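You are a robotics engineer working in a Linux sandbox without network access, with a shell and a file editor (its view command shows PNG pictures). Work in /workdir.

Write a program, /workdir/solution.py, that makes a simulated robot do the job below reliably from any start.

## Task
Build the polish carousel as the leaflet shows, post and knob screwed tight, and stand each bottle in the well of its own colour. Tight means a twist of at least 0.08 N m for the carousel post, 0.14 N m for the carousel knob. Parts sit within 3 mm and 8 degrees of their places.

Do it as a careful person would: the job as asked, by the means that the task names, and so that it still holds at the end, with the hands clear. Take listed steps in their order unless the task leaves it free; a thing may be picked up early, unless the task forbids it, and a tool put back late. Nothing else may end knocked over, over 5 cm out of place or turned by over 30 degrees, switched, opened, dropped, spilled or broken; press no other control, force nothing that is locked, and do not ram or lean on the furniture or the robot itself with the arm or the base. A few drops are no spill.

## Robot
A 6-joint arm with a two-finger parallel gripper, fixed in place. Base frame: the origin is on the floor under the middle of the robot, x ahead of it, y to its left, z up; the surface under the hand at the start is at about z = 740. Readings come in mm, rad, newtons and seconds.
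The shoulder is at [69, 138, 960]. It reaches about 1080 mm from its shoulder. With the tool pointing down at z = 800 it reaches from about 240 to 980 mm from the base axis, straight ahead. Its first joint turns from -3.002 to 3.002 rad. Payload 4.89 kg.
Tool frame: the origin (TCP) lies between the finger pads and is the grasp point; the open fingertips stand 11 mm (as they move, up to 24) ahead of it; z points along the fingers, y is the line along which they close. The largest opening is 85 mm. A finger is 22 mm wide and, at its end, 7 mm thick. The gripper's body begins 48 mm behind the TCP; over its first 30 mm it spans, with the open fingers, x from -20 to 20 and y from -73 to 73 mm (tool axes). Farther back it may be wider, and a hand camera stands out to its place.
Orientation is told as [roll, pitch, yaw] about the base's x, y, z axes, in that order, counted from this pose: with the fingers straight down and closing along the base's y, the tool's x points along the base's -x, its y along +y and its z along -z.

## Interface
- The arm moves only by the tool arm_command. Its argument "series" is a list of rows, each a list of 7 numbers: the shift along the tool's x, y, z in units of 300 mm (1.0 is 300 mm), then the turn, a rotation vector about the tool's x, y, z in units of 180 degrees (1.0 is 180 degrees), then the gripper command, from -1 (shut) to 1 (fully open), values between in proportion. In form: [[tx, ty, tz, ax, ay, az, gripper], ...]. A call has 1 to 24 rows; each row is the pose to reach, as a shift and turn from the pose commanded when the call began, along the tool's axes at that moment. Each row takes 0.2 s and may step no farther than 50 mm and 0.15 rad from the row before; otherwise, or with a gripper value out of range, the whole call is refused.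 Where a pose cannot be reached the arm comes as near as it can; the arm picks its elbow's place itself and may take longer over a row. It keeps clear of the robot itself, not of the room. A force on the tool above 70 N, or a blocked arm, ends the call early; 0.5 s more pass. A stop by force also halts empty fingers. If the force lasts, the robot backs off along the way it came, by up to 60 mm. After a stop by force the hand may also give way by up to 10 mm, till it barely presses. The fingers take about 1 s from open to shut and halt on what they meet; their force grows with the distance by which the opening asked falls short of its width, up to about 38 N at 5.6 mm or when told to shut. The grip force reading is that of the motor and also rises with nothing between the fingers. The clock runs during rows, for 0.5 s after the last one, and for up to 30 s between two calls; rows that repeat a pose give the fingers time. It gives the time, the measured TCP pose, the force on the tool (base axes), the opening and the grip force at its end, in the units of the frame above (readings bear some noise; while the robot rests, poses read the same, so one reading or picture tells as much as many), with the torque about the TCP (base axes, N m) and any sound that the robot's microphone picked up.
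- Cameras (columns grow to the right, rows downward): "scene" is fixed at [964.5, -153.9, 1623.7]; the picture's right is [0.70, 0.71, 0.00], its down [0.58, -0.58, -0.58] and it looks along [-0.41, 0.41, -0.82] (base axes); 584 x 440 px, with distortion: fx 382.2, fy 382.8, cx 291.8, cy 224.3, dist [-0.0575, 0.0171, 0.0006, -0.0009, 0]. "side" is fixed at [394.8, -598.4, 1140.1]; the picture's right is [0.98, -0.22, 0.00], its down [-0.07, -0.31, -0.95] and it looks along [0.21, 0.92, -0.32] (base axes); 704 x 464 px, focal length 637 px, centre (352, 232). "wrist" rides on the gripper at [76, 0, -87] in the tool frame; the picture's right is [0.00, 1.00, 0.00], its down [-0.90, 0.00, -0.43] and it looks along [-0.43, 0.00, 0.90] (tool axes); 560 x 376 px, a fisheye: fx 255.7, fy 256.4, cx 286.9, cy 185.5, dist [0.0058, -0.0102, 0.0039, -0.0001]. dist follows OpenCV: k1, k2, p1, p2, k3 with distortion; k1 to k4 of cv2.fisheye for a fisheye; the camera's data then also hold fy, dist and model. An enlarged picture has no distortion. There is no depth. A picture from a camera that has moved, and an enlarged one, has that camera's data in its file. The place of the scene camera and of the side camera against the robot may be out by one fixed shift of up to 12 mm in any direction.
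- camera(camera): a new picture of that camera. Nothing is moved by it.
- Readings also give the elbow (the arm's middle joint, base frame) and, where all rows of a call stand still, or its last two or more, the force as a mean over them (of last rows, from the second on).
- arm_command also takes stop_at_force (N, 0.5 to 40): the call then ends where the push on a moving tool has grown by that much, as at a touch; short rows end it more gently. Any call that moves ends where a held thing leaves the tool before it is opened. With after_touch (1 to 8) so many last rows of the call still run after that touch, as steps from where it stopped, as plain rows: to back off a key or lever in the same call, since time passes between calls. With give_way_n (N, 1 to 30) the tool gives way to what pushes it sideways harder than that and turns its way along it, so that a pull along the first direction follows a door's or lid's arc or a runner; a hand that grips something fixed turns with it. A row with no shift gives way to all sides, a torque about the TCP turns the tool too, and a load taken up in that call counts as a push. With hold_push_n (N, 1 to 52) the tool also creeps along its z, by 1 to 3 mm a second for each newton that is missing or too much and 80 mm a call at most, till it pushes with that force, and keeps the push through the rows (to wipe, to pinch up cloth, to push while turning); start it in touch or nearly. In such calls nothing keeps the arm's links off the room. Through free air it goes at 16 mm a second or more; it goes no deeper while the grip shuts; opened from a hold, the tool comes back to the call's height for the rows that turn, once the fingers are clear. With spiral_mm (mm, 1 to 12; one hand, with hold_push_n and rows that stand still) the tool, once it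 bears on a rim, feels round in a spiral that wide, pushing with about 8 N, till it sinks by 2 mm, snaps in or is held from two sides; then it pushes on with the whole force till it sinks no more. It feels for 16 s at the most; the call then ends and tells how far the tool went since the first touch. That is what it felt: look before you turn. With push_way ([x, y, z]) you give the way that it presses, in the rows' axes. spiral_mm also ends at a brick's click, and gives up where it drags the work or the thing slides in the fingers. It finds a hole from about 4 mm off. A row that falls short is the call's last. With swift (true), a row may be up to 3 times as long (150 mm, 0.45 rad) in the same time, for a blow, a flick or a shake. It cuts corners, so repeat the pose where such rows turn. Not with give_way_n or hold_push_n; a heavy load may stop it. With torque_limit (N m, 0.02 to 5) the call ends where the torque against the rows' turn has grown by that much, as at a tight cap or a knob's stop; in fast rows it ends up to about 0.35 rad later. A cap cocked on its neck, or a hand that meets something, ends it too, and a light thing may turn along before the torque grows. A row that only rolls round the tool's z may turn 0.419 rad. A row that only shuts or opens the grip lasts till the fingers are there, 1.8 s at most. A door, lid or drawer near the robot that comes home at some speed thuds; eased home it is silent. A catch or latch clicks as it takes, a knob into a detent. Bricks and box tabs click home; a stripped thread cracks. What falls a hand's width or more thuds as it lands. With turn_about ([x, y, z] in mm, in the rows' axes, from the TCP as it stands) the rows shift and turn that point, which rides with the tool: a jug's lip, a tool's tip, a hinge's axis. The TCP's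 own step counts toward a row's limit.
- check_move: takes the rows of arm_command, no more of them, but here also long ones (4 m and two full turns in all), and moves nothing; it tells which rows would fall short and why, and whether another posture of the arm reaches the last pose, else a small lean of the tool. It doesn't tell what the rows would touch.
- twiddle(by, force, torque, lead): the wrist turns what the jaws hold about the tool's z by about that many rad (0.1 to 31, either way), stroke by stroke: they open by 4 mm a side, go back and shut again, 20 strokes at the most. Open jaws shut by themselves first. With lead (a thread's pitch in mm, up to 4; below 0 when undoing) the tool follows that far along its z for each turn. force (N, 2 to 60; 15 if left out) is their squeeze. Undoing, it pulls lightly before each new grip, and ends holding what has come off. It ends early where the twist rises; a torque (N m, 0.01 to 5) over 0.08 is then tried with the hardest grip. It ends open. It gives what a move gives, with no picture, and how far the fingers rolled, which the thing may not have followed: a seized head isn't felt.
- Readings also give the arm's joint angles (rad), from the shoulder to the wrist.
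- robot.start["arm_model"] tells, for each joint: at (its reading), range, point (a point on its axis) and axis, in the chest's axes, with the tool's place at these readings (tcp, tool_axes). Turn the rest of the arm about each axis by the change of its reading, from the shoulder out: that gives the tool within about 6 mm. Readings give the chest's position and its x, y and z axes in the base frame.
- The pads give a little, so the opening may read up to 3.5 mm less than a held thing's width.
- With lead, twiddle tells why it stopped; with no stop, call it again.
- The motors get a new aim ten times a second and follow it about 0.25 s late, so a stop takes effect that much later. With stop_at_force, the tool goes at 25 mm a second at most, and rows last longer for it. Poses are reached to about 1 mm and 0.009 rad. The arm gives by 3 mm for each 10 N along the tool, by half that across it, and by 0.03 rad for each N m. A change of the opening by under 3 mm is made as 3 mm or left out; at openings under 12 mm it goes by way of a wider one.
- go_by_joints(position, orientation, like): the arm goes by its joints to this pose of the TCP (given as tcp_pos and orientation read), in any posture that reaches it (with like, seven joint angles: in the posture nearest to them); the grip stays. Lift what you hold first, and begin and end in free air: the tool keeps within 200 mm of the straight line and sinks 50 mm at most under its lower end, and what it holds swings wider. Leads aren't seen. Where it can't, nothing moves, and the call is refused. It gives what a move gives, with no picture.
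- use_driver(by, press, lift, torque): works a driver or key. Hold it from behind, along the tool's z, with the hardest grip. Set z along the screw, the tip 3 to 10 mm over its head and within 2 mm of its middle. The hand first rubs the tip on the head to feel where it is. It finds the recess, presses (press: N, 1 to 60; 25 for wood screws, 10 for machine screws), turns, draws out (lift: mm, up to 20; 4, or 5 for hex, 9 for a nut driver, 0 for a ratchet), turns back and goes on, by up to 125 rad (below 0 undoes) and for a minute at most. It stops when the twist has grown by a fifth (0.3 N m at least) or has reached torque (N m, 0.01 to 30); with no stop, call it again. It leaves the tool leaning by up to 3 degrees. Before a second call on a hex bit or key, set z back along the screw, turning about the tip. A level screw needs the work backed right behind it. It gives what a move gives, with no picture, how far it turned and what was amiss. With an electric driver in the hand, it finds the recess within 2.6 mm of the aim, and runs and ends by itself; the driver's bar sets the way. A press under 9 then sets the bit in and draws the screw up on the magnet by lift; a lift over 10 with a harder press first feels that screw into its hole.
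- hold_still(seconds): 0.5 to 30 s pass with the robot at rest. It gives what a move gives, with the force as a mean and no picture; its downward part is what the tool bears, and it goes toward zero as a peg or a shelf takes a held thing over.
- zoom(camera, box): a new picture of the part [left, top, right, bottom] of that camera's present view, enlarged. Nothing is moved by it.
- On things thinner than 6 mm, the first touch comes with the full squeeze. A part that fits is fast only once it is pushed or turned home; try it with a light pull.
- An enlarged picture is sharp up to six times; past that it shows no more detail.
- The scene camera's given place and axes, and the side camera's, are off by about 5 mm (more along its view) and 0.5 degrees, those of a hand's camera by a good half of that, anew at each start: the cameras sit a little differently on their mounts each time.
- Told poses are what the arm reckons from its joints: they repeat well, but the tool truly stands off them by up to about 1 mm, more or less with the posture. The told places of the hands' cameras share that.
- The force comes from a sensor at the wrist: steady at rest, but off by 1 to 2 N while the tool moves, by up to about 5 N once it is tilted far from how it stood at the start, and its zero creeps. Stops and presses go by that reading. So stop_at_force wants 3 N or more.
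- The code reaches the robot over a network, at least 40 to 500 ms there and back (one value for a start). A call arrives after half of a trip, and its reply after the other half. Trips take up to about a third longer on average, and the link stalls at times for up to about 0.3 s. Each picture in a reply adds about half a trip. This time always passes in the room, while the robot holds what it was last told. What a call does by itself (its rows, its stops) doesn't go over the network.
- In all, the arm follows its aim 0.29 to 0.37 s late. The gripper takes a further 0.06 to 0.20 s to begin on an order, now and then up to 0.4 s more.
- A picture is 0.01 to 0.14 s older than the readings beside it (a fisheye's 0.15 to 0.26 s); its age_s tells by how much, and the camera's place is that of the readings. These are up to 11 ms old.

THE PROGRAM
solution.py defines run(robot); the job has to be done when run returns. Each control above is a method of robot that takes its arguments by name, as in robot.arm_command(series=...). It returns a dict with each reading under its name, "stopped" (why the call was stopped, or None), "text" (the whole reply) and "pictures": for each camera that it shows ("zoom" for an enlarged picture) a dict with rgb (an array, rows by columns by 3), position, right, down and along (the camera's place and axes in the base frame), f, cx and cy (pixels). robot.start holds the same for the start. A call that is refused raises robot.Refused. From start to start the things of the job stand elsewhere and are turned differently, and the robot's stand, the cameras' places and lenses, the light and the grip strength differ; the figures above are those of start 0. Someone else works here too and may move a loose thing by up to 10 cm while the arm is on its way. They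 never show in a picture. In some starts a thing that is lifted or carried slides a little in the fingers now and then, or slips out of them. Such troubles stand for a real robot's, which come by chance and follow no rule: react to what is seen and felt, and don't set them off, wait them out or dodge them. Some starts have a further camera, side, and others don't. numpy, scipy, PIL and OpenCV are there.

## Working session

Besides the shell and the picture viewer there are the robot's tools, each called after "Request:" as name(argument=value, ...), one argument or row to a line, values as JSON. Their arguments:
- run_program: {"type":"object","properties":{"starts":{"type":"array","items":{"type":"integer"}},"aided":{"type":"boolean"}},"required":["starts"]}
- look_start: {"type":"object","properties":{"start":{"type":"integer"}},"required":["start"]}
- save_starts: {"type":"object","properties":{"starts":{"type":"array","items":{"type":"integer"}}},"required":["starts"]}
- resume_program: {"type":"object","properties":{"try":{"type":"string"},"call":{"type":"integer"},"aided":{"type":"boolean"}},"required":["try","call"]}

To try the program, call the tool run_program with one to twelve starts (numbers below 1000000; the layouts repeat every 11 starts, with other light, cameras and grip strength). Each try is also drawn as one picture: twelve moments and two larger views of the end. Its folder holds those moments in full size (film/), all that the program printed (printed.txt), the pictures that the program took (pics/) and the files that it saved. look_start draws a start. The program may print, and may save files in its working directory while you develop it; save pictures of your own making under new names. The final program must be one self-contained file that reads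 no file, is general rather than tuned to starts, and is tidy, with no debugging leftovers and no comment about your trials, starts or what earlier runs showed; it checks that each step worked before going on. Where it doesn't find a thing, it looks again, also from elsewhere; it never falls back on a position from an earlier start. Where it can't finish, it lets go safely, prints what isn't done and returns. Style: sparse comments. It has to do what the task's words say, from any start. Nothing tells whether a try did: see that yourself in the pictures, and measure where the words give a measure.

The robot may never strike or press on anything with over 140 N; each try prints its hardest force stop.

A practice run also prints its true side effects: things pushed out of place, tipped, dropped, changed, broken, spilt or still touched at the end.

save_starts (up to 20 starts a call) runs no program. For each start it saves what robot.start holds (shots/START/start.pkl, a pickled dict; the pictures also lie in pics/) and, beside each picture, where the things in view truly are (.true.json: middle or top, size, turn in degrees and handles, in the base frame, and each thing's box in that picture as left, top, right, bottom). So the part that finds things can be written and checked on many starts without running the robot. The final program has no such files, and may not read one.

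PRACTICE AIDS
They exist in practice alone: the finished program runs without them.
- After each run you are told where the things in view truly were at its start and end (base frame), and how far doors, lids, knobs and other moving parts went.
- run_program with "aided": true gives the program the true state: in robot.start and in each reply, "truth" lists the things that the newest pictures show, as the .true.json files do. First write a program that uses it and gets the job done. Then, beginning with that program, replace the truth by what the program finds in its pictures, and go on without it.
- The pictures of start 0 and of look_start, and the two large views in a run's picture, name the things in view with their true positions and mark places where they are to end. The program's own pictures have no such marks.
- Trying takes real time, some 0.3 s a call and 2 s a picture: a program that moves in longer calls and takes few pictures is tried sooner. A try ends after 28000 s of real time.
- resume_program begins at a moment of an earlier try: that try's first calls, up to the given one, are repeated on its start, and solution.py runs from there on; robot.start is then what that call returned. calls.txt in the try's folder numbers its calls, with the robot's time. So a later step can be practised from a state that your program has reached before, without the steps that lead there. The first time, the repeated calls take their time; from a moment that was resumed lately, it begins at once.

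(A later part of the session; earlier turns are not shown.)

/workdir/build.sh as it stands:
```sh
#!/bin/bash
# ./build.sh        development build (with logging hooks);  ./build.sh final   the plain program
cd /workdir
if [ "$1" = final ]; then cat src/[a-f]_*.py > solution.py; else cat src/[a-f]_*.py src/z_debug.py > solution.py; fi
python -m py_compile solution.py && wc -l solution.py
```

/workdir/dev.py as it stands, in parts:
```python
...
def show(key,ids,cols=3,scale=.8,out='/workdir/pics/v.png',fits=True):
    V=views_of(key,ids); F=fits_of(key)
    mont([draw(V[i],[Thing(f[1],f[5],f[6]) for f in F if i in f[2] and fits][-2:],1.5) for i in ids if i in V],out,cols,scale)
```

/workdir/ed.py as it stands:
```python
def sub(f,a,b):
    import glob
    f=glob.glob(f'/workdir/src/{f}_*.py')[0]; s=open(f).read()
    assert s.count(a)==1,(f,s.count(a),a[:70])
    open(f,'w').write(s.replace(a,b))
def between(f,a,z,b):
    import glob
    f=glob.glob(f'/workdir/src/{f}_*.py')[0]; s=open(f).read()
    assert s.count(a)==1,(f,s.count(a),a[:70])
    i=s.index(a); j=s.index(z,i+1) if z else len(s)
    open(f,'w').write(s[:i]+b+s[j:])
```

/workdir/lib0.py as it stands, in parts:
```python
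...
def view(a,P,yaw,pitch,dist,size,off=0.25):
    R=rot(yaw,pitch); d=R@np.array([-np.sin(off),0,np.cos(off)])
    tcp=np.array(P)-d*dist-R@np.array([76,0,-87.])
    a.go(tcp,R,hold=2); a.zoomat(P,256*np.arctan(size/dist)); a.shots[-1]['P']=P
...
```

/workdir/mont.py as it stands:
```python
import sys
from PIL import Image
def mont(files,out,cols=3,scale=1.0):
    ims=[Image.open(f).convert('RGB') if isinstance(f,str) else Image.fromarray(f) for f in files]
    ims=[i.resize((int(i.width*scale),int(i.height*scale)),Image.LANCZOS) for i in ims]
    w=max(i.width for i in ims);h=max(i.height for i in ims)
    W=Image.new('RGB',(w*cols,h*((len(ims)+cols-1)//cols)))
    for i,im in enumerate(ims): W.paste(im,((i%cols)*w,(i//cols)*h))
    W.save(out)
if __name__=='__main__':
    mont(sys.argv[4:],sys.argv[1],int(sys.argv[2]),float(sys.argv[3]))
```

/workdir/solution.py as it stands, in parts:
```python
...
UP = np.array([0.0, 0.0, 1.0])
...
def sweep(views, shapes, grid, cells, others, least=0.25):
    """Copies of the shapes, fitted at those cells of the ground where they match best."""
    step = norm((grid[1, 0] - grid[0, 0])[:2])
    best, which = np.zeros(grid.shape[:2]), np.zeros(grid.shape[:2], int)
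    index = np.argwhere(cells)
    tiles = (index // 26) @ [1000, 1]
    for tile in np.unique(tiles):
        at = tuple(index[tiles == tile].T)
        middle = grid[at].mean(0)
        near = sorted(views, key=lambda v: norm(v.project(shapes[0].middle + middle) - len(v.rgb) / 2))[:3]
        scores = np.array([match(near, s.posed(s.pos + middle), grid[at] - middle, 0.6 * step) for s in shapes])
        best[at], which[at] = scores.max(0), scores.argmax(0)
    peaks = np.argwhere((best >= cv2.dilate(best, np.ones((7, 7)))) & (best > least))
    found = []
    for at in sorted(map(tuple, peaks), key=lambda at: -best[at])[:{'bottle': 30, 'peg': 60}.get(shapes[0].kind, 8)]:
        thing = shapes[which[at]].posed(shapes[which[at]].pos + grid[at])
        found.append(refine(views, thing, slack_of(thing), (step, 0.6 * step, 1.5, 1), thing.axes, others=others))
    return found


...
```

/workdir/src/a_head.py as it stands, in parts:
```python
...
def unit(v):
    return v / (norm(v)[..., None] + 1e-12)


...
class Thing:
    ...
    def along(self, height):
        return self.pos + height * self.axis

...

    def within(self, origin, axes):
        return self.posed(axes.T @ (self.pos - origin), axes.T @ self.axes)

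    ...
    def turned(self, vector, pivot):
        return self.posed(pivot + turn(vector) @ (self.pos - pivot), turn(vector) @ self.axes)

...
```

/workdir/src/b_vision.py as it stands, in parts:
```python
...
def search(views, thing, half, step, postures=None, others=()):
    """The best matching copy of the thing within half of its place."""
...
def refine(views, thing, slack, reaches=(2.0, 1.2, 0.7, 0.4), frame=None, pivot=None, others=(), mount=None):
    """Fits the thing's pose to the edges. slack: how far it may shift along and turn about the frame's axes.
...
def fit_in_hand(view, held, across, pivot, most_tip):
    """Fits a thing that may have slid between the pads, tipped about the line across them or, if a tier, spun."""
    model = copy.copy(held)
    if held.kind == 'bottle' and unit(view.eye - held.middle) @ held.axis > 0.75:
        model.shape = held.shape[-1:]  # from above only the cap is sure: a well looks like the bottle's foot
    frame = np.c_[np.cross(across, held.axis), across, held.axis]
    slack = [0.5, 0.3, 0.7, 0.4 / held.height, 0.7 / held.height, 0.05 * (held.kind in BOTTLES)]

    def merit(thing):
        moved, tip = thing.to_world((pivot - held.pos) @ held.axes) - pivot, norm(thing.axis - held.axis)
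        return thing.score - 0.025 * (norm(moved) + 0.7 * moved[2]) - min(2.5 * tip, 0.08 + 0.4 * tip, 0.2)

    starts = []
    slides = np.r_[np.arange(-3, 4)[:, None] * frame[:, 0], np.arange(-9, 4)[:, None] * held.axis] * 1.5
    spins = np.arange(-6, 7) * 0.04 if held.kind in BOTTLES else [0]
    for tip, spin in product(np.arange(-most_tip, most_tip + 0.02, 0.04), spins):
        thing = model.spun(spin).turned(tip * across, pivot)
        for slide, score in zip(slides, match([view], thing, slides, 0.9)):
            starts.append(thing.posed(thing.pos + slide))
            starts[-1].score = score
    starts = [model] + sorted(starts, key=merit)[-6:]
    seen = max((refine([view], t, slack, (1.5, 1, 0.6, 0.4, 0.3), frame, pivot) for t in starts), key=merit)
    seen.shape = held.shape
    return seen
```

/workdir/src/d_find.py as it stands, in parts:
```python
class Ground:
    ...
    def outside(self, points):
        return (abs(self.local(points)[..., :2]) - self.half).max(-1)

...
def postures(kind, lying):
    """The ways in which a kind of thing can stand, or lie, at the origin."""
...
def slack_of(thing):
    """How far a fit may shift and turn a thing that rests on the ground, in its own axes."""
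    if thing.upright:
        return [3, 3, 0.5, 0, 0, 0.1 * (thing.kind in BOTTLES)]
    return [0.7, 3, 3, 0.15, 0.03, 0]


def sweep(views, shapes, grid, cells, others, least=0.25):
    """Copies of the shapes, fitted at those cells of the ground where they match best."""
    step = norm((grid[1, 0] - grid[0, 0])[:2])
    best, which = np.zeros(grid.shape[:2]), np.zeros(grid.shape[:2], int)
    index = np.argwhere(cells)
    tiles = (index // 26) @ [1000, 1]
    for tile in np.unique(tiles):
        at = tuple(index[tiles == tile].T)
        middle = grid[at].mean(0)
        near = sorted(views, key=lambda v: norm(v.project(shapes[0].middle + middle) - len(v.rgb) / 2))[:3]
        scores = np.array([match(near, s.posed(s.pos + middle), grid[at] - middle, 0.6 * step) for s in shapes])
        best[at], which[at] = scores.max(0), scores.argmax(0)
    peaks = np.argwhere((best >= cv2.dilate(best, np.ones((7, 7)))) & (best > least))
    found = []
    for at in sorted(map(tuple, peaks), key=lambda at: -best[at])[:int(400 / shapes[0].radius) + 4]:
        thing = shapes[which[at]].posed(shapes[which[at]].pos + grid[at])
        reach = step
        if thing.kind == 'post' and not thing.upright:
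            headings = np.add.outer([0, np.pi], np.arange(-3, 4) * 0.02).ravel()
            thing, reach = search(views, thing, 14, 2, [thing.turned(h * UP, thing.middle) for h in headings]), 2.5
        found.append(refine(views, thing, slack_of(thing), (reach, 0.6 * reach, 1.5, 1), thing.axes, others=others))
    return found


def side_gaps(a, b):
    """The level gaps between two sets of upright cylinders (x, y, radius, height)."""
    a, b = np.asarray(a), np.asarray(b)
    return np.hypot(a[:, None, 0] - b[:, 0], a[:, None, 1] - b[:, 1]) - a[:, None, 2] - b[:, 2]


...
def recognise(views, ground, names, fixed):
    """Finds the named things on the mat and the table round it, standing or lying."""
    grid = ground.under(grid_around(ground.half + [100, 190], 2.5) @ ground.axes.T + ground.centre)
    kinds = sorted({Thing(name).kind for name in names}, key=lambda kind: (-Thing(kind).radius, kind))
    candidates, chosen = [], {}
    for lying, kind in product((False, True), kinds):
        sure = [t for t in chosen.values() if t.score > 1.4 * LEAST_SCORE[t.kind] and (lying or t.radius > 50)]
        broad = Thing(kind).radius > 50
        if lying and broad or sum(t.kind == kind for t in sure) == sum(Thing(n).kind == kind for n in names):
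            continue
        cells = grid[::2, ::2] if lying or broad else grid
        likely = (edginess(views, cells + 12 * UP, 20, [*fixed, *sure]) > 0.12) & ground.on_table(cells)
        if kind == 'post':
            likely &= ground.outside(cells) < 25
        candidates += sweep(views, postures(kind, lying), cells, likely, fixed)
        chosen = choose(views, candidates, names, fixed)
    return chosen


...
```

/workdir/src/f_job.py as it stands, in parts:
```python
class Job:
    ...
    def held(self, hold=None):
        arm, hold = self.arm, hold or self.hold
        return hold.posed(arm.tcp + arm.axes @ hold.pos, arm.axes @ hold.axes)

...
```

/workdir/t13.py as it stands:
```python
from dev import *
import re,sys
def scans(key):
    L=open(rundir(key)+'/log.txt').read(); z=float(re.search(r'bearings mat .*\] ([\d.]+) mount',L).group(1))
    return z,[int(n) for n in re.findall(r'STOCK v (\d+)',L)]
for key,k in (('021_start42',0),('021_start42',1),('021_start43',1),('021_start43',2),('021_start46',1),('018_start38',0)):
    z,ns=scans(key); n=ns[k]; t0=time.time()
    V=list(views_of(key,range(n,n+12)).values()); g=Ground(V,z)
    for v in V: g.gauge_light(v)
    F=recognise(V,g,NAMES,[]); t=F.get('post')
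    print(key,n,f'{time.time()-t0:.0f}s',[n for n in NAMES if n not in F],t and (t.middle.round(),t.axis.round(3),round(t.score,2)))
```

View /workdir/pics/v.png

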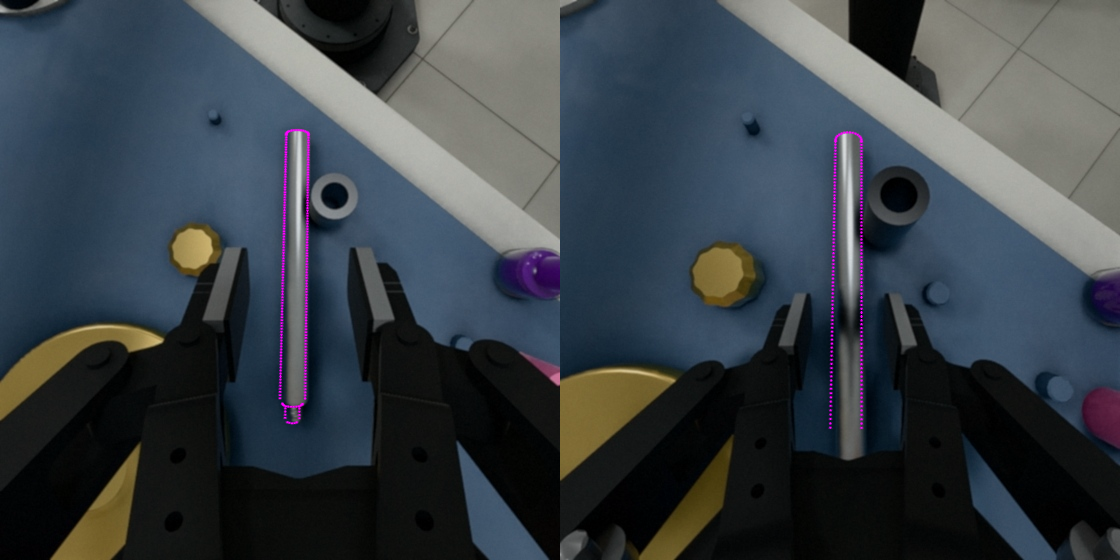

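```bash
cd /workdir && python - <<'E'
from ed import *
between('d',"        reach = step\n","    return found","""        found.append(refine(views, thing, slack_of(thing), (step, 0.6 * step, 1.5, 1), thing.axes, others=others))
""")
sub('d',"""def side_gaps(a, b):""",'''def settle_lying_post(views, post):
    """Fits the post more finely than the sweep does, with its stud at the end that shows one."""
    post = search(views, post, 14, 2, [post.turned(a * UP, post.middle) for a in np.arange(-3, 4) * 0.02])
    ways = [refine(views, t, slack_of(t), (2.5, 1.5, 1), t.axes) for t in (post, post.turned(np.pi * UP, post.along(79)))]
    post = max(ways, key=lambda t: search(views, t.reduced(t.shape[:2]), 3, 1).score)
    post.score -= 0.2  # any straight edge matches one of its sides
    return post


def side_gaps(a, b):''')
between('d',"        if kind == 'post':\n            likely","        chosen = choose","""        if kind == 'post':
            likely &= ground.outside(cells) < 25
        found = sweep(views, postures(kind, lying), cells, likely, fixed)
        candidates += [settle_lying_post(views, t) for t in found[:12]] if lying and kind == 'post' else found
""")
sub('a',"""    def within(self, origin, axes):""","""    def reduced(self, shape):
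        other = copy.copy(self)
        other.shape = shape
        return other

    def within(self, origin, axes):""")
sub('b',"""    model = copy.copy(held)
    if held.kind == 'bottle' and unit(view.eye - held.middle) @ held.axis > 0.75:
        model.shape = held.shape[-1:]  # from""","""    model = held
    if held.kind == 'bottle' and unit(view.eye - held.middle) @ held.axis > 0.75:
        model = held.reduced(held.shape[-1:])  # from""")
sub('b',"""    seen.shape = held.shape
    return seen""","""    return seen.reduced(held.shape)""")
sub('d',"return [0.7, 3, 3, 0.15, 0.03, 0]","return [0.7, 3, 3, 0.15, 0.03 * (thing.kind != 'post'), 0]")
E
sed -i 's/reduced(/shaped(/g' src/*.py
python t13.py 2>&1 | sed -n 2,4p
```

```text
021_start42 23 46s ['post'] None
021_start43 22 41s [] (array([569., 356., 750.]), array([0.764, 0.645, 0.   ]), np.float64(0.51))
021_start43 36 41s [] (array([568., 357., 750.]), array([0.775, 0.631, 0.   ]), np.float64(0.5))
```

```bash
cd /workdir && ./build.sh
```

```text
1529 solution.py
```

Request:
run_program(
  starts=[50,51,52,53,54,55,56,57,58,59,60],
)

```text
start 50: the program ran to its end; ended at 1158 s after 441 calls; force stops 0; side effects: none; picture: runs/022_start50/film.png
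truly, at the start (base frame, mm): red lacquer middle [448.0, 380.0, 780.0], turned -94.0 degrees; orange lacquer middle [675.0, 493.0, 780.0], turned -78.0 degrees; yellow lacquer middle [573.0, 550.0, 780.0], turned -4.0 degrees; green lacquer middle [444.0, 572.0, 780.0], turned 178.0 degrees; teal lacquer middle [441.0, 625.0, 780.0], turned -67.0 degrees; blue lacquer middle [493.0, 728.0, 774.0], turned 61.0 degrees; purple lacquer middle [458.0, 455.0, 780.0], turned -75.0 degrees; pink lacquer middle [649.0, 683.0, 774.0], turned -24.0 degrees; large tier middle [612.0, 28.0, 761.0], turned -90.0 degrees; white lacquer middle [532.0, 719.0, 755.0], turned -172.0 degrees; beige lacquer middle [561.0, 427.0, 780.0], turned -50.0 degrees; brown lacquer middle [552.0, 480.0, 780.0], turned 99.0 degrees; grey lacquer middle [437.0, 710.0, 774.0], turned 28.0 degrees; black lacquer middle [651.0, 422.0, 780.0], turned 36.0 degrees; small tier middle [446.0, 40.0, 761.0], turned -90.0 degrees; pink sleeve middle [429.0, 315.0, 772.0], turned 1.0 degrees
truly, at the end (base frame, mm): red lacquer middle [538.0, 291.0, 807.0], turned -85.0 degrees; orange lacquer middle [560.0, 236.0, 807.0], turned -29.0 degrees; yellow lacquer middle [614.0, 213.0, 807.0], turned -84.0 degrees; green lacquer middle [670.0, 234.0, 807.0], turned 128.0 degrees; teal lacquer middle [693.0, 289.0, 807.0], turned -67.0 degrees; blue lacquer middle [672.0, 345.0, 807.0], turned 71.0 degrees; purple lacquer middle [617.0, 368.0, 807.0], turned -74.0 degrees; pink lacquer middle [561.0, 345.0, 807.0], turned -34.0 degrees; large tier middle [615.0, 290.0, 783.0], turned -91.0 degrees; white lacquer middle [576.0, 291.0, 889.0], turned -95.0 degrees; beige lacquer middle [602.0, 253.0, 889.0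], turned -61.0 degrees; brown lacquer middle [648.0, 266.0, 889.0], turned -131.0 degrees; grey lacquer middle [649.0, 313.0, 889.0], turned -162.0 degrees; black lacquer middle [604.0, 329.0, 889.0], turned 96.0 degrees; small tier middle [615.0, 290.0, 865.0], turned -91.0 degrees; pink sleeve middle [615.0, 290.0, 824.0], turned 80.0 degrees
1146: the carousel is built, post and knob are tight, and all bottles stand in their wells

start 51: the program ran to its end; ended at 1392 s after 495 calls; force stops 0; side effects: none; picture: runs/022_start51/film.png
truly, at the start (base frame, mm): red lacquer middle [597.0, 427.0, 780.0], turned -115.0 degrees; orange lacquer middle [716.0, 490.0, 780.0], turned -61.0 degrees; yellow lacquer middle [427.0, 728.0, 774.0], turned 7.0 degrees; green lacquer middle [431.0, 564.0, 780.0], turned 1.0 degrees; teal lacquer middle [589.0, 711.0, 774.0], turned -178.0 degrees; blue lacquer middle [651.0, 703.0, 774.0], turned 42.0 degrees; purple lacquer middle [545.0, 493.0, 780.0], turned -160.0 degrees; pink lacquer middle [496.0, 619.0, 780.0], turned 71.0 degrees; large tier middle [612.0, 28.0, 761.0], turned -90.0 degrees; white lacquer middle [652.0, 574.0, 780.0], turned 120.0 degrees; beige lacquer middle [504.0, 253.0, 780.0], turned -76.0 degrees; brown lacquer middle [597.0, 493.0, 780.0], turned -91.0 degrees; grey lacquer middle [492.0, 742.0, 774.0], turned 118.0 degrees; black lacquer middle [675.0, 427.0, 780.0], turned -67.0 degrees; small tier middle [440.0, 2.0, 761.0], turned -178.0 degrees; pink sleeve middle [441.0, 298.0, 772.0], turned -120.0 degrees
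truly, at the end (base frame, mm): red lacquer middle [538.0, 291.0, 807.0], turned -135.0 degrees; orange lacquer middle [561.0, 236.0, 807.0], turned 15.0 degrees; yellow lacquer middle [616.0, 212.0, 807.0], turned 7.0 degrees; green lacquer middle [671.0, 235.0, 807.0], turned -38.0 degrees; teal lacquer middle [694.0, 291.0, 807.0], turned 168.0 degrees; blue lacquer middle [671.0, 346.0, 807.0], turned -38.0 degrees; purple lacquer middle [615.0, 368.0, 807.0], turned -150.0 degrees; pink lacquer middle [560.0, 345.0, 807.0], turned 41.0 degrees; large tier middle [615.0, 290.0, 783.0], turned -90.0 degrees; white lacquer middle [575.0, 290.0, 889.0], turned 91.0 degrees; beige lacquer middle [604.0, 252.0, 889.0], turned -5.0 degrees; brown lacquer middle [648.0, 267.0, 889.0], turned 1.0 degrees; grey lacquer middle [647.0, 315.0, 889.0], turned 89.0 degrees; black lacquer middle [603.0, 329.0, 889.0], turned 4.0 degrees; small tier middle [615.0, 290.0, 865.0], turned -89.0 degrees; pink sleeve middle [615.0, 290.0, 824.0], turned -151.0 degrees
1123: stopped in row 5: the held thing left the tool; the commanded pose is now the measured one
1379: the carousel is built, post and knob are tight, and all bottles stand in their wells

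start 52: the program ran to its end; ended at 1243 s after 452 calls; force stops 0; side effects: none; picture: runs/022_start52/film.png
truly, at the start (base frame, mm): red lacquer middle [537.0, 477.0, 780.0], turned 29.0 degrees; orange lacquer middle [768.0, 583.0, 774.0], turned -115.0 degrees; yellow lacquer middle [519.0, 614.0, 780.0], turned -47.0 degrees; green lacquer middle [404.0, 615.0, 780.0], turned 32.0 degrees; teal lacquer middle [461.0, 708.0, 780.0], turned 152.0 degrees; blue lacquer middle [627.0, 743.0, 774.0], turned 37.0 degrees; purple lacquer middle [394.0, 516.0, 780.0], turned -168.0 degrees; pink lacquer middle [475.0, 787.0, 774.0], turned 171.0 degrees; large tier middle [562.0, 78.0, 761.0], turned -90.0 degrees; white lacquer middle [601.0, 616.0, 780.0], turned 97.0 degrees; beige lacquer middle [449.0, 418.0, 780.0], turned -98.0 degrees; brown lacquer middle [347.0, 351.0, 780.0], turned 82.0 degrees; grey lacquer middle [550.0, 762.0, 774.0], turned -11.0 degrees; black lacquer middle [625.0, 477.0, 780.0], turned -67.0 degrees; small tier middle [373.0, 118.0, 761.0], turned 7.0 degrees; pink sleeve middle [390.0, 390.0, 772.0], turned -90.0 degrees
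truly, at the end (base frame, mm): red lacquer middle [487.0, 341.0, 807.0], turned 8.0 degrees; orange lacquer middle [511.0, 285.0, 807.0], turned -144.0 degrees; yellow lacquer middle [565.0, 263.0, 807.0], turned -47.0 degrees; green lacquer middle [620.0, 285.0, 807.0], turned -8.0 degrees; teal lacquer middle [644.0, 339.0, 807.0], turned 132.0 degrees; blue lacquer middle [621.0, 395.0, 807.0], turned -63.0 degrees; purple lacquer middle [566.0, 418.0, 807.0], turned -167.0 degrees; pink lacquer middle [511.0, 396.0, 807.0], turned 131.0 degrees; large tier middle [565.0, 340.0, 783.0], turned -90.0 degrees; white lacquer middle [526.0, 341.0, 889.0], turned 51.0 degrees; beige lacquer middle [552.0, 303.0, 889.0], turned -59.0 degrees; brown lacquer middle [597.0, 317.0, 889.0], turned 32.0 degrees; grey lacquer middle [598.0, 363.0, 889.0], turned 59.0 degrees; black lacquer middle [554.0, 379.0, 889.0], turned 12.0 degrees; small tier middle [565.0, 340.0, 865.0], turned -91.0 degrees; pink sleeve middle [565.0, 340.0, 824.0], turned -22.0 degrees
600: the pink sleeve is not where it was
1231: the carousel is built, post and knob are tight, and all bottles stand in their wells

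start 53: the program ran to its end; ended at 1137 s after 456 calls; force stops 0; side effects: none; picture: runs/022_start53/film.png
truly, at the start (base frame, mm): red lacquer middle [587.0, 443.0, 780.0], turned -74.0 degrees; orange lacquer middle [711.0, 478.0, 780.0], turned 109.0 degrees; yellow lacquer middle [465.0, 545.0, 780.0], turned -174.0 degrees; green lacquer middle [642.0, 561.0, 780.0], turned 89.0 degrees; teal lacquer middle [562.0, 647.0, 780.0], turned -38.0 degrees; blue lacquer middle [621.0, 700.0, 774.0], turned -97.0 degrees; purple lacquer middle [487.0, 480.0, 780.0], turned 153.0 degrees; pink lacquer middle [414.0, 713.0, 774.0], turned 44.0 degrees; large tier middle [612.0, 28.0, 761.0], turned -90.0 degrees; white lacquer middle [538.0, 715.0, 774.0], turned -74.0 degrees; beige lacquer middle [552.0, 390.0, 780.0], turned 11.0 degrees; brown lacquer middle [398.0, 358.0, 780.0], turned -22.0 degrees; grey lacquer middle [660.0, 611.0, 780.0], turned -157.0 degrees; black lacquer middle [644.0, 398.0, 780.0], turned -88.0 degrees; small tier middle [418.0, -9.0, 761.0], turned 101.0 degrees; pink sleeve middle [444.0, 240.0, 772.0], turned -179.0 degrees
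truly, at the end (base frame, mm): red lacquer middle [537.0, 289.0, 807.0], turned -65.0 degrees; orange lacquer middle [560.0, 235.0, 807.0], turned -173.0 degrees; yellow lacquer middle [615.0, 212.0, 807.0], turned -174.0 degrees; green lacquer middle [671.0, 235.0, 807.0], turned 59.0 degrees; teal lacquer middle [693.0, 290.0, 807.0], turned -38.0 degrees; blue lacquer middle [669.0, 346.0, 807.0], turned -127.0 degrees; purple lacquer middle [615.0, 368.0, 807.0], turned 153.0 degrees; pink lacquer middle [559.0, 345.0, 807.0], turned 4.0 degrees; large tier middle [615.0, 290.0, 783.0], turned -90.0 degrees; white lacquer middle [576.0, 290.0, 889.0], turned -124.0 degrees; beige lacquer middle [604.0, 252.0, 889.0], turned 60.0 degrees; brown lacquer middle [602.0, 327.0, 889.0], turned -121.0 degrees; grey lacquer middle [649.0, 267.0, 889.0], turned -47.0 degrees; black lacquer middle [647.0, 314.0, 889.0], turned 103.0 degrees; small tier middle [615.0, 290.0, 865.0], turned -89.0 degrees; pink sleeve middle [615.0, 290.0, 824.0], turned 161.0 degrees
1127: the carousel is built, post and knob are tight, and all bottles stand in their wells

start 54: the program ran to its end; ended at 1160 s after 482 calls; force stops 0; side effects: none; picture: runs/022_start54/film.png
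truly, at the start (base frame, mm): red lacquer middle [717.0, 484.0, 780.0], turned -5.0 degrees; orange lacquer middle [794.0, 537.0, 780.0], turned 20.0 degrees; yellow lacquer middle [565.0, 629.0, 780.0], turned 37.0 degrees; green lacquer middle [589.0, 750.0, 774.0], turned 133.0 degrees; teal lacquer middle [756.0, 685.0, 780.0], turned 160.0 degrees; blue lacquer middle [732.0, 758.0, 774.0], turned 9.0 degrees; purple lacquer middle [484.0, 461.0, 780.0], turned -158.0 degrees; pink lacquer middle [687.0, 622.0, 780.0], turned 170.0 degrees; large tier middle [712.0, 78.0, 761.0], turned -90.0 degrees; white lacquer middle [788.0, 615.0, 780.0], turned 19.0 degrees; beige lacquer middle [653.0, 471.0, 780.0], turned -70.0 degrees; brown lacquer middle [554.0, 542.0, 780.0], turned -151.0 degrees; grey lacquer middle [501.0, 699.0, 780.0], turned -136.0 degrees; black lacquer middle [775.0, 477.0, 780.0], turned -67.0 degrees; small tier middle [519.0, 62.0, 761.0], turned -151.0 degrees; pink sleeve middle [533.0, 490.0, 772.0], turned -147.0 degrees
truly, at the end (base frame, mm): red lacquer middle [638.0, 342.0, 807.0], turned -6.0 degrees; orange lacquer middle [660.0, 286.0, 807.0], turned 17.0 degrees; yellow lacquer middle [714.0, 262.0, 807.0], turned -43.0 degrees; green lacquer middle [770.0, 285.0, 807.0], turned 143.0 degrees; teal lacquer middle [793.0, 339.0, 807.0], turned -130.0 degrees; blue lacquer middle [771.0, 395.0, 807.0], turned -81.0 degrees; purple lacquer middle [717.0, 418.0, 807.0], turned -157.0 degrees; pink lacquer middle [661.0, 396.0, 807.0], turned 139.0 degrees; large tier middle [715.0, 340.0, 783.0], turned -91.0 degrees; white lacquer middle [676.0, 342.0, 889.0], turned -11.0 degrees; beige lacquer middle [702.0, 302.0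, 889.0], turned 19.0 degrees; brown lacquer middle [747.0, 317.0, 889.0], turned -31.0 degrees; grey lacquer middle [747.0, 363.0, 889.0], turned 34.0 degrees; black lacquer middle [704.0, 379.0, 889.0], turned 13.0 degrees; small tier middle [715.0, 341.0, 865.0], turned -91.0 degrees; pink sleeve middle [715.0, 340.0, 824.0], turned -177.0 degrees
644: the knob is not where it was
713: the knob is not where it was
1150: the carousel is built, post and knob are tight, and all bottles stand in their wells

start 55: the program did not end by itself; ended at 68 s after 35 calls; force stops 0; side effects: none; picture: runs/022_start55/film.png
truly, at the start (base frame, mm): red lacquer middle [527.0, 160.0, 780.0], turned -127.0 degrees; orange lacquer middle [768.0, 116.0, 780.0], turned -93.0 degrees; yellow lacquer middle [499.0, 693.0, 774.0], turned -91.0 degrees; green lacquer middle [549.0, 652.0, 755.0], turned 150.0 degrees; teal lacquer middle [597.0, 695.0, 774.0], turned 25.0 degrees; blue lacquer middle [736.0, 678.0, 754.0], turned 1.0 degrees; purple lacquer middle [496.0, 432.0, 780.0], turned 66.0 degrees; pink lacquer middle [481.0, 530.0, 780.0], turned 136.0 degrees; large tier middle [662.0, -22.0, 761.0], turned -90.0 degrees; white lacquer middle [677.0, 604.0, 780.0], turned -97.0 degrees; beige lacquer middle [536.0, 254.0, 780.0], turned 100.0 degrees; brown lacquer middle [647.0, 443.0, 780.0], turned -91.0 degrees; grey lacquer middle [712.0, 511.0, 780.0], turned -11.0 degrees; black lacquer middle [668.0, 396.0, 780.0], turned -7.0 degrees; small tier middle [476.0, 29.0, 761.0], turned 96.0 degrees; pink sleeve middle [496.0, 322.0, 772.0], turned 77.0 degrees
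truly, at the end (base frame, mm): red lacquer middle [527.0, 160.0, 780.0], turned -127.0 degrees; orange lacquer middle [768.0, 116.0, 780.0], turned -93.0 degrees; yellow lacquer middle [499.0, 693.0, 774.0], turned -91.0 degrees; green lacquer middle [549.0, 652.0, 755.0], turned 150.0 degrees; teal lacquer middle [597.0, 695.0, 774.0], turned 25.0 degrees; blue lacquer middle [736.0, 678.0, 754.0], turned 1.0 degrees; purple lacquer middle [496.0, 432.0, 780.0], turned 66.0 degrees; pink lacquer middle [481.0, 530.0, 780.0], turned 136.0 degrees; large tier middle [662.0, -22.0, 761.0], turned -90.0 degrees; white lacquer middle [677.0, 604.0, 780.0], turned -97.0 degrees; beige lacquer middle [536.0, 254.0, 780.0], turned 100.0 degrees; brown lacquer middle [647.0, 443.0, 780.0], turned -91.0 degrees; grey lacquer middle [712.0, 511.0, 780.0], turned -11.0 degrees; black lacquer middle [668.0, 396.0, 780.0], turned -7.0 degrees; small tier middle [476.0, 29.0, 761.0], turned 96.0 degrees; pink sleeve middle [496.0, 322.0, 772.0], turned 77.0 degrees

start 56: the program ran to its end; ended at 1232 s after 499 calls; force stops 0; side effects: none; picture: runs/022_start56/film.png
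truly, at the start (base frame, mm): red lacquer middle [394.0, 369.0, 780.0], turned -70.0 degrees; orange lacquer middle [586.0, 640.0, 780.0], turned -62.0 degrees; yellow lacquer middle [587.0, 880.0, 774.0], turned 118.0 degrees; green lacquer middle [434.0, 733.0, 780.0], turned 68.0 degrees; teal lacquer middle [365.0, 772.0, 780.0], turned -13.0 degrees; blue lacquer middle [469.0, 876.0, 754.0], turned 0.0 degrees; purple lacquer middle [322.0, 606.0, 780.0], turned -109.0 degrees; pink lacquer middle [374.0, 712.0, 780.0], turned -154.0 degrees; large tier middle [512.0, 178.0, 761.0], turned -90.0 degrees; white lacquer middle [548.0, 796.0, 780.0], turned -118.0 degrees; beige lacquer middle [425.0, 551.0, 780.0], turned -42.0 degrees; brown lacquer middle [474.0, 630.0, 780.0], turned -84.0 degrees; grey lacquer middle [345.0, 881.0, 774.0], turned -4.0 degrees; black lacquer middle [572.0, 548.0, 780.0], turned -91.0 degrees; small tier middle [321.0, 175.0, 761.0], turned -162.0 degrees; pink sleeve middle [339.0, 461.0, 772.0], turned -179.0 degrees
truly, at the end (base frame, mm): red lacquer middle [437.0, 442.0, 807.0], turned -64.0 degrees; orange lacquer middle [459.0, 386.0, 807.0], turned -24.0 degrees; yellow lacquer middle [513.0, 363.0, 807.0], turned 148.0 degrees; green lacquer middle [569.0, 383.0, 807.0], turned 27.0 degrees; teal lacquer middle [593.0, 438.0, 807.0], turned -43.0 degrees; blue lacquer middle [571.0, 494.0, 807.0], turned 9.0 degrees; purple lacquer middle [517.0, 518.0, 807.0], turned -110.0 degrees; pink lacquer middle [462.0, 497.0, 807.0], turned -133.0 degrees; large tier middle [515.0, 440.0, 783.0], turned -91.0 degrees; white lacquer middle [476.0, 441.0, 889.0], turned -168.0 degrees; beige lacquer middle [503.0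, 403.0, 889.0], turned -52.0 degrees; brown lacquer middle [547.0, 416.0, 889.0], turned -154.0 degrees; grey lacquer middle [548.0, 463.0, 889.0], turned 80.0 degrees; black lacquer middle [503.0, 478.0, 889.0], turned -51.0 degrees; small tier middle [515.0, 440.0, 865.0], turned -91.0 degrees; pink sleeve middle [515.0, 440.0, 824.0], turned 180.0 degrees
1221: the carousel is built, post and knob are tight, and all bottles stand in their wells

start 57: the program ran to its end; ended at 1243 s after 531 calls; force stops 0; side effects: carousel purple broken; picture: runs/022_start57/film.png
truly, at the start (base frame, mm): red lacquer middle [547.0, 377.0, 780.0], turned -115.0 degrees; orange lacquer middle [687.0, 580.0, 774.0], turned -160.0 degrees; yellow lacquer middle [443.0, 654.0, 774.0], turned 14.0 degrees; green lacquer middle [522.0, 683.0, 774.0], turned -152.0 degrees; teal lacquer middle [598.0, 646.0, 774.0], turned -76.0 degrees; blue lacquer middle [387.0, 646.0, 774.0], turned -121.0 degrees; purple lacquer middle [335.0, 369.0, 780.0], turned 68.0 degrees; pink lacquer middle [553.0, 517.0, 780.0], turned -50.0 degrees; large tier middle [562.0, -22.0, 761.0], turned -90.0 degrees; white lacquer middle [600.0, 572.0, 780.0], turned 3.0 degrees; beige lacquer middle [438.0, 346.0, 780.0], turned -122.0 degrees; brown lacquer middle [377.0, 441.0, 780.0], turned -70.0 degrees; grey lacquer middle [392.0, 529.0, 780.0], turned 174.0 degrees; black lacquer middle [601.0, 382.0, 780.0], turned -157.0 degrees; small tier middle [363.0, -67.0, 761.0], turned 167.0 degrees; pink sleeve middle [456.0, 161.0, 772.0], turned 167.0 degrees
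truly, at the end (base frame, mm): red lacquer middle [487.0, 240.0, 807.0], turned -124.0 degrees; orange lacquer middle [510.0, 185.0, 807.0], turned -84.0 degrees; yellow lacquer middle [565.0, 162.0, 807.0], turned -77.0 degrees; green lacquer middle [620.0, 184.0, 807.0], turned 174.0 degrees; teal lacquer middle [643.0, 240.0, 807.0], turned -86.0 degrees; blue lacquer middle [621.0, 295.0, 807.0], turned -90.0 degrees; purple lacquer middle [-8173.0, 8200.0, -60026.0], turned 117.0 degrees; pink lacquer middle [510.0, 296.0, 807.0], turned -9.0 degrees; large tier middle [565.0, 240.0, 783.0], turned -90.0 degrees; white lacquer middle [600.0, 572.0, 780.0], turned 3.0 degrees; beige lacquer middle [438.0, 346.0, 780.0], turned -122.0 degrees; brown lacquer middle [377.0, 441.0, 780.0], turned -70.0 degrees; grey lacquer middle [392.0, 529.0, 780.0], turned 174.0 degrees; black lacquer middle [601.0, 382.0, 780.0], turned -157.0 degrees; small tier middle [363.0, -67.0, 761.0], turned 167.0 degrees; pink sleeve middle [456.0, 161.0, 772.0], turned 167.0 degrees
264: the hand met something on its way to the large tier
424: stopped in row 5: the held thing left the tool; the commanded pose is now the measured one
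704: stopped in row 4: the held thing left the tool; the commanded pose is now the measured one
866: the purple bottle is not to be seen
977: the purple bottle is not to be seen
1103: the purple bottle is not to be seen
DEV STOP

start 58: the program ran to its end; ended at 1138 s after 464 calls; force stops 0; side effects: none; picture: runs/022_start58/film.png
truly, at the start (base frame, mm): red lacquer middle [534.0, 492.0, 780.0], turned -132.0 degrees; orange lacquer middle [621.0, 504.0, 780.0], turned 156.0 degrees; yellow lacquer middle [532.0, 773.0, 774.0], turned 110.0 degrees; green lacquer middle [467.0, 665.0, 780.0], turned -82.0 degrees; teal lacquer middle [442.0, 794.0, 774.0], turned -24.0 degrees; blue lacquer middle [639.0, 756.0, 774.0], turned -145.0 degrees; purple lacquer middle [453.0, 543.0, 780.0], turned -16.0 degrees; pink lacquer middle [390.0, 623.0, 780.0], turned 18.0 degrees; large tier middle [562.0, 78.0, 761.0], turned -90.0 degrees; white lacquer middle [350.0, 778.0, 774.0], turned 134.0 degrees; beige lacquer middle [457.0, 413.0, 780.0], turned 131.0 degrees; brown lacquer middle [547.0, 543.0, 780.0], turned -91.0 degrees; grey lacquer middle [562.0, 683.0, 780.0], turned -39.0 degrees; black lacquer middle [612.0, 445.0, 780.0], turned -40.0 degrees; small tier middle [367.0, 52.0, 761.0], turned -109.0 degrees; pink sleeve middle [452.0, 270.0, 772.0], turned -77.0 degrees
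truly, at the end (base frame, mm): red lacquer middle [488.0, 341.0, 807.0], turned -132.0 degrees; orange lacquer middle [510.0, 286.0, 807.0], turned -155.0 degrees; yellow lacquer middle [563.0, 262.0, 807.0], turned 80.0 degrees; green lacquer middle [619.0, 284.0, 807.0], turned -122.0 degrees; teal lacquer middle [643.0, 339.0, 807.0], turned -54.0 degrees; blue lacquer middle [621.0, 394.0, 807.0], turned 115.0 degrees; purple lacquer middle [566.0, 417.0, 807.0], turned -16.0 degrees; pink lacquer middle [511.0, 396.0, 807.0], turned -22.0 degrees; large tier middle [565.0, 340.0, 783.0], turned -91.0 degrees; white lacquer middle [526.0, 341.0, 889.0], turned 74.0 degrees; beige lacquer middle [553.0, 303.0, 889.0], turned -159.0 degrees; brown lacquer middle [597.0, 317.0, 889.0], turned 29.0 degrees; grey lacquer middle [598.0, 363.0, 889.0], turned -69.0 degrees; black lacquer middle [553.0, 379.0, 889.0], turned -119.0 degrees; small tier middle [565.0, 340.0, 865.0], turned -91.0 degrees; pink sleeve middle [565.0, 340.0, 824.0], turned -88.0 degrees
1127: the carousel is built, post and knob are tight, and all bottles stand in their wells

start 59: the program ran to its end; ended at 1392 s after 521 calls; force stops 0; side effects: none; picture: runs/022_start59/film.png
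truly, at the start (base frame, mm): red lacquer middle [597.0, 477.0, 780.0], turned -115.0 degrees; orange lacquer middle [715.0, 456.0, 780.0], turned 12.0 degrees; yellow lacquer middle [502.0, 756.0, 774.0], turned -53.0 degrees; green lacquer middle [625.0, 611.0, 780.0], turned -17.0 degrees; teal lacquer middle [422.0, 775.0, 754.0], turned 8.0 degrees; blue lacquer middle [564.0, 776.0, 774.0], turned -117.0 degrees; purple lacquer middle [392.0, 304.0, 780.0], turned 125.0 degrees; pink lacquer middle [666.0, 775.0, 774.0], turned 18.0 degrees; large tier middle [612.0, 78.0, 761.0], turned -90.0 degrees; white lacquer middle [675.0, 609.0, 780.0], turned -115.0 degrees; beige lacquer middle [487.0, 460.0, 780.0], turned -80.0 degrees; brown lacquer middle [597.0, 543.0, 780.0], turned -91.0 degrees; grey lacquer middle [429.0, 647.0, 780.0], turned 13.0 degrees; black lacquer middle [660.0, 447.0, 780.0], turned -137.0 degrees; small tier middle [414.0, 79.0, 761.0], turned 1.0 degrees; pink sleeve middle [505.0, 245.0, 772.0], turned 146.0 degrees
truly, at the end (base frame, mm): red lacquer middle [537.0, 341.0, 807.0], turned -147.0 degrees; orange lacquer middle [560.0, 286.0, 807.0], turned 91.0 degrees; yellow lacquer middle [614.0, 263.0, 807.0], turned -53.0 degrees; green lacquer middle [670.0, 284.0, 807.0], turned -37.0 degrees; teal lacquer middle [693.0, 340.0, 807.0], turned 23.0 degrees; blue lacquer middle [671.0, 395.0, 807.0], turned 133.0 degrees; purple lacquer middle [616.0, 419.0, 807.0], turned 140.0 degrees; pink lacquer middle [561.0, 396.0, 807.0], turned -59.0 degrees; large tier middle [615.0, 341.0, 783.0], turned -91.0 degrees; white lacquer middle [575.0, 341.0, 889.0], turned -155.0 degrees; beige lacquer middle [603.0, 302.0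, 889.0], turned -39.0 degrees; brown lacquer middle [647.0, 317.0, 889.0], turned -152.0 degrees; grey lacquer middle [603.0, 378.0, 889.0], turned -108.0 degrees; black lacquer middle [647.0, 365.0, 889.0], turned 73.0 degrees; small tier middle [615.0, 341.0, 865.0], turned -90.0 degrees; pink sleeve middle [615.0, 341.0, 824.0], turned 176.0 degrees
755: the pink sleeve is not where it was
1380: the carousel is built, post and knob are tight, and all bottles stand in their wells

start 60: the program ran to its end; ended at 1029 s after 414 calls; force stops 0; side effects: none; picture: runs/022_start60/film.png
truly, at the start (base frame, mm): red lacquer middle [497.0, 477.0, 780.0], turned -115.0 degrees; orange lacquer middle [575.0, 543.0, 780.0], turned -78.0 degrees; yellow lacquer middle [486.0, 609.0, 780.0], turned 6.0 degrees; green lacquer middle [327.0, 647.0, 780.0], turned 40.0 degrees; teal lacquer middle [363.0, 756.0, 774.0], turned -66.0 degrees; blue lacquer middle [373.0, 699.0, 780.0], turned 108.0 degrees; purple lacquer middle [419.0, 543.0, 780.0], turned -93.0 degrees; pink lacquer middle [440.0, 753.0, 774.0], turned 179.0 degrees; large tier middle [512.0, 78.0, 761.0], turned -90.0 degrees; white lacquer middle [574.0, 775.0, 774.0], turned -34.0 degrees; beige lacquer middle [388.0, 495.0, 780.0], turned 25.0 degrees; brown lacquer middle [497.0, 543.0, 780.0], turned -91.0 degrees; grey lacquer middle [516.0, 682.0, 780.0], turned 115.0 degrees; black lacquer middle [566.0, 479.0, 780.0], turned -81.0 degrees; small tier middle [314.0, 60.0, 761.0], turned 58.0 degrees; pink sleeve middle [330.0, 358.0, 772.0], turned 26.0 degrees
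truly, at the end (base frame, mm): red lacquer middle [438.0, 341.0, 807.0], turned -115.0 degrees; orange lacquer middle [458.0, 286.0, 807.0], turned -39.0 degrees; yellow lacquer middle [515.0, 262.0, 807.0], turned -84.0 degrees; green lacquer middle [570.0, 283.0, 807.0], turned -8.0 degrees; teal lacquer middle [593.0, 339.0, 807.0], turned -99.0 degrees; blue lacquer middle [571.0, 394.0, 807.0], turned 56.0 degrees; purple lacquer middle [516.0, 418.0, 807.0], turned -93.0 degrees; pink lacquer middle [461.0, 396.0, 807.0], turned 139.0 degrees; large tier middle [515.0, 340.0, 783.0], turned -91.0 degrees; white lacquer middle [475.0, 341.0, 889.0], turned -84.0 degrees; beige lacquer middle [502.0, 302.0, 889.0], turned 55.0 degrees; brown lacquer middle [548.0, 317.0, 889.0], turned -151.0 degrees; grey lacquer middle [548.0, 364.0, 889.0], turned 75.0 degrees; black lacquer middle [504.0, 379.0, 889.0], turned 169.0 degrees; small tier middle [515.0, 340.0, 865.0], turned -90.0 degrees; pink sleeve middle [515.0, 340.0, 824.0], turned 16.0 degrees
1019: the carousel is built, post and knob are tight, and all bottles stand in their wells
```

```bash
cd /workdir; ls -la runs/022_start55; cat runs/022_start55/printed.txt; cut -c1-200 runs/022_start55/log.txt; tail -3 runs/022_start55/calls.txt; free -m; cat /sys/fs/cgroup/memory.max /sys/fs/cgroup/memory.events 2>/dev/null; grep -n -B6 -A2 "PRINT" runs/022_start57/log.txt | cut -c1-220 | head -40
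```

```text
total 3064
drwxr-xr-x  4 agent agent    4096 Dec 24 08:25 .
drwxr-xr-x 64 agent agent    4096 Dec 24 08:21 ..
-rw-r--r--  1 agent agent     638 Jan  1  1970 calls.txt
drwxr-xr-x  2 agent agent    4096 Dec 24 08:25 film
-rw-r--r--  1 agent agent 1340173 Jan  1  1970 film.png
-rw-r--r--  1 agent agent     505 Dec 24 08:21 fits.pkl
-rw-r--r--  1 agent agent     113 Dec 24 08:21 log.txt
drwxr-xr-x  2 agent agent    4096 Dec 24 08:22 pics
-rw-r--r--  1 agent agent       0 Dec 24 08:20 printed.txt
-rw-r--r--  1 agent agent   77518 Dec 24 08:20 solution.py
-rw-r--r--  1 agent agent 1685727 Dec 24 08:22 views.pkl
[    33 r   61]   fit get_bearings large tier v [4, 5] 0.91 pos [661.6 -22.4 745.3] moved [0.9 0.2 0.3] yaw 45.0
33 65.2 s zoom
34 67.6 s arm_command
35 67.7 s zoom
               total        used        free      shared  buff/cache   available
Mem:            3987         397        3212          13         610        3590
Swap:              0           0           0
25-[   203 r  394]   fit screw post v [27] 0.76 pos [565.  240.3 768.4] moved [-1.7  0.2 -0.1]
26-[   204 r  424]   twiddle 5.847 5 the twist at the wrist rose to the torque asked for tcp [565.4 240.9 913.1] w 21.6
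27-[   242 r  427]   fit screw post v [28] 0.78 pos [565.1 239.9 767.3] moved [ 0.1 -0.4 -0.1]
28-[   246 r  429] PLAN large tier (323.8, 'lean 0.70 yaw 0.17', 'lean 0.70 yaw 0.17')
29-[   254 r  437]   fit sight_top post v [29, 30] 0.41 pos [565.8 240.  767. ] moved [ 0.7  0.1 -0.1]
30-[   259 r  441]   fit sight large tier v [31] 0.88 pos [562.9 -22.2 745. ] moved [ 0.4 -0.2 -0.3] yaw 180.0
31:[   264 r  445] PRINT the hand met something on its way to the large tier
32-[   309 r  487]   fit follow_carousel base v [42, 43] 0.89 pos [565.7 240.1 744.8] moved [-0.1  0.  -0.3]
33-[   309 r  513] STOCK v 32 placed ['base', 'post'] centre [565.7 240.1 745.1] pink [553. 517. 780.] 0.78; white [600. 572. 780.] 0.77; pink sleeve [456. 161. 771.] 0.94; red [547. 377. 780.] 0.74; beige [438. 346. 780
--
52-[   409 r  607] PLAN purple (220.4, 'lean 0.00 yaw 0.70', 'lean 0.00 yaw 0.70')
53-[   415 r  611]   fit sight purple v [56] 0.72 pos [334.9 368.8 745.1] moved [-0.3 -0.3  0.1]
54-[   420 r  615]   fit sight purple v [57] 0.7 pos [335.  368.9 745. ] moved [ 0.1  0.1 -0.2]
55-[   422 r  616] took purple width 17.1 hold [-0.4  0.1 64.4] [ 0.    -0.004 -1.   ]
56-[   422 r  617]   STOPPED stopped in row 5: the held thing left the tool; the commanded pose is now the measured one [396.8 354.9 895.3] [-0.6  0.6  1.1]
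57-[   422 r  617]   SOUND arm_command crash
58:[   424 r  618] PRINT stopped in row 5: the held thing left the tool; the commanded pose is now the measured one
59-[   470 r  654]   fit follow_carousel large tier v [68, 69] 0.87 pos [565.7 240.1 766.5] moved [ 0.2 -0.4 -0.6] yaw 179.6
60-[   470 r  654]   fit is_seated red v [68, 69] 0.66 pos [488.1 240.1 770.7] moved [ 0.2 -0.7 -0.4] axis [-0.002  0.004]
--
110-[   688 r  879]   fit is_seated blue v [106] 0.73 pos [621.3 293.7 771.4] moved [ 0.2 -1.2  0.4] axis [0.002 0.018]
111-[   688 r  880] PLAN green (225.2, 'lean 0.00 yaw 0.87', 'lean 0.00 yaw 0.17')
112-[   694 r  884]   fit sight green v [107] 0.74 pos [521.7 682.5 739.1] moved [-0.1  0.1  0. ]
113-[   699 r  888]   fit sight green v [108] 0.75 pos [521.8 682.7 738.8] moved [ 0.1  0.2 -0.3]
114-[   701 r  890] took green width 16.8 hold [-0.6 -0.1 64.3] [ 0.002  0.003 -1.   ]
115-[   701 r  891]   STOPPED stopped in row 4: the held thing left the tool; the commanded pose is now the measured one [521.6 682.4 896. ] [ 0.1 -0.4  0.3]
116:[   704 r  891] PRINT stopped in row 4: the held thing left the tool; the commanded pose is now the measured one
117-[   749 r  929]   fit follow_carousel large tier v [119, 120] 0.82 pos [565.5 240.2 767.1] moved [-0.3  0.   0.1] yaw 179.7
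118-[   749 r  929]   fit is_seated red v [119, 120] 0.64 pos [487.6 240.6 770.8] moved [-0.1  0.  -0.3] axis [ 0.    -0.006]
--
136-[   844 r 1039] took green width 16.8 hold [ 0.1  0.1 64. ] [-0.005 -0.004 -1.   ]
137-[   851 r 1046]   held v 135 0.66 slid [ 0.  -0.   0.2] tipped [-0.    -0.001  0.   ] w 16.8 Fz 0.8
138-[   851 r 1047]   fit sight_platform large tier v [136] 0.81 pos [565.2 239.7 767. ] moved [-0.3 -0.7 -0.1] yaw 179.8
139-[   856 r 1052]   hover off [ 0.3 -0.3 19.2] [-0.002 -0.004 -0.   ]
140-[   862 r 1057]   lowered 0.0 xy [ 0.4 -0.4] F [ 0.1 -0.2  2.6] stopped in row 17: the force o
141-[   866 r 1062]   fit is_seated green v [137] 0.78 pos [618.9 183.9 771.4] moved [-1.1 -0.6  0.3] axis [0.024 0.004]
142:[   866 r 1062] PRINT the purple bottle is not to be seen
143-[   911 r 1100]   fit follow_carousel large tier v [148, 149] 0.81 pos [565.4 240.2 767.1] moved [ 0.1  0.5 -0. ] yaw 179.8
144-[   911 r 1101]   fit is_seated red v [148, 149] 0.65 pos [487.5 240.9 770.7] moved [-0.1  0.3 -0.4] axis [ 0.   -0.01]
--
```

```bash
cd /workdir && dmesg 2>/dev/null | tail -3; grep -h -B1 -A2 "STOPPED.*left the tool" runs/01[5-9]*/log.txt runs/02*/log.txt | grep -v PRINT | sed 's/stopped in //; s/the held thing.*measured one//' | cut -c17-130 | grep -v '^$' | paste -s -d' ' | sed 's/took/\ntook/g' | cut -c1-190; python -c "
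from dev import *
show('022_start57',[56,62,64],3,.9,fits=False)"
```

```text
took black width 17.1 hold [-15.7   0.1  61.9] [ 0.293 -0.003 -0.956]   STOPPED row 5:  [667.8 385.8 903.4] [0.9 0.1 1. ]   fit follow_carousel large tier v [153, 154] 0.76 pos [664.9 240.1 
took grey width 16.8 hold [-15.9  -0.1  61.7] [ 0.299  0.002 -0.954]   STOPPED row 4:  [711.1 486.6 908.6] [-0.6  0.6  1.6]   fit follow_carousel large tier v [184, 185] 0.76 pos [665.1 240.
took brown width 16.7 hold [-0.5  0.2 64.1] [-0.002 -0.006 -1.   ]   STOPPED row 5:  [481.  604.7 909.9] [ 0.4 -0.1 -0.2]   fit follow_carousel large tier v [143, 144] 0.79 pos [514.2 439.7 
took brown width 16.7 hold [15.1 -0.  61.7] [-0.293 -0.    -0.956]   STOPPED row 5:  [511.3 190.9 902.4] [ 0.4 -0.8  1. ]   fit follow_carousel large tier v [217, 218] 0.77 pos [514.4 439.7 
took brown width 16.7 hold [14.8 -0.  62.6] [-0.296 -0.    -0.955]   STOPPED row 4:  [505.8 185.9 897.7] [ 0.6 -1.3  0.1]   fit follow_carousel large tier v [231, 232] 0.8 pos [514.3 439.8 7
took large tier width 28.1 hold [14.7  0.  30.1] [-0.646 -0.003 -0.764]   STOPPED row 6:  [558.4 141.2 895.8] [-0.7  1.9  0.6]   fit follow_carousel base v [79, 80] 0.92 pos [565.4 339.6 743
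took blue width 16.8 hold [ 0.4 -0.1 63.5] [-0.001  0.002 -1.   ]   STOPPED row 4:  [390.2 673.7 893.8] [-0.7 -0.2  0.1]   fit follow_carousel large tier v [84, 85] 0.83 pos [515.5 340.  766
took brown width 17.2 hold [-0.4 -0.2 64.2] [ 0.002  0.006 -1.   ]   STOPPED row 5:  [598.1 489.1 914.8] [-0.2  0.   1.3]   fit follow_carousel large tier v [134, 135] 0.75 pos [615.3 290.6 
took purple width 17.1 hold [-0.4  0.1 64.4] [ 0.    -0.004 -1.   ]   STOPPED row 5:  [396.8 354.9 895.3] [-0.6  0.6  1.1]   SOUND arm_command crash 
took green width 16.8 hold [-0.6 -0.1 64.3] [ 0.002  0.003 -1.   ]   STOPPED row 4:  [521.6 682.4 896. ] [ 0.1 -0.4  0.3]   fit follow_carousel large tier v [119, 120] 0.82 pos [565.5 240.2 
```

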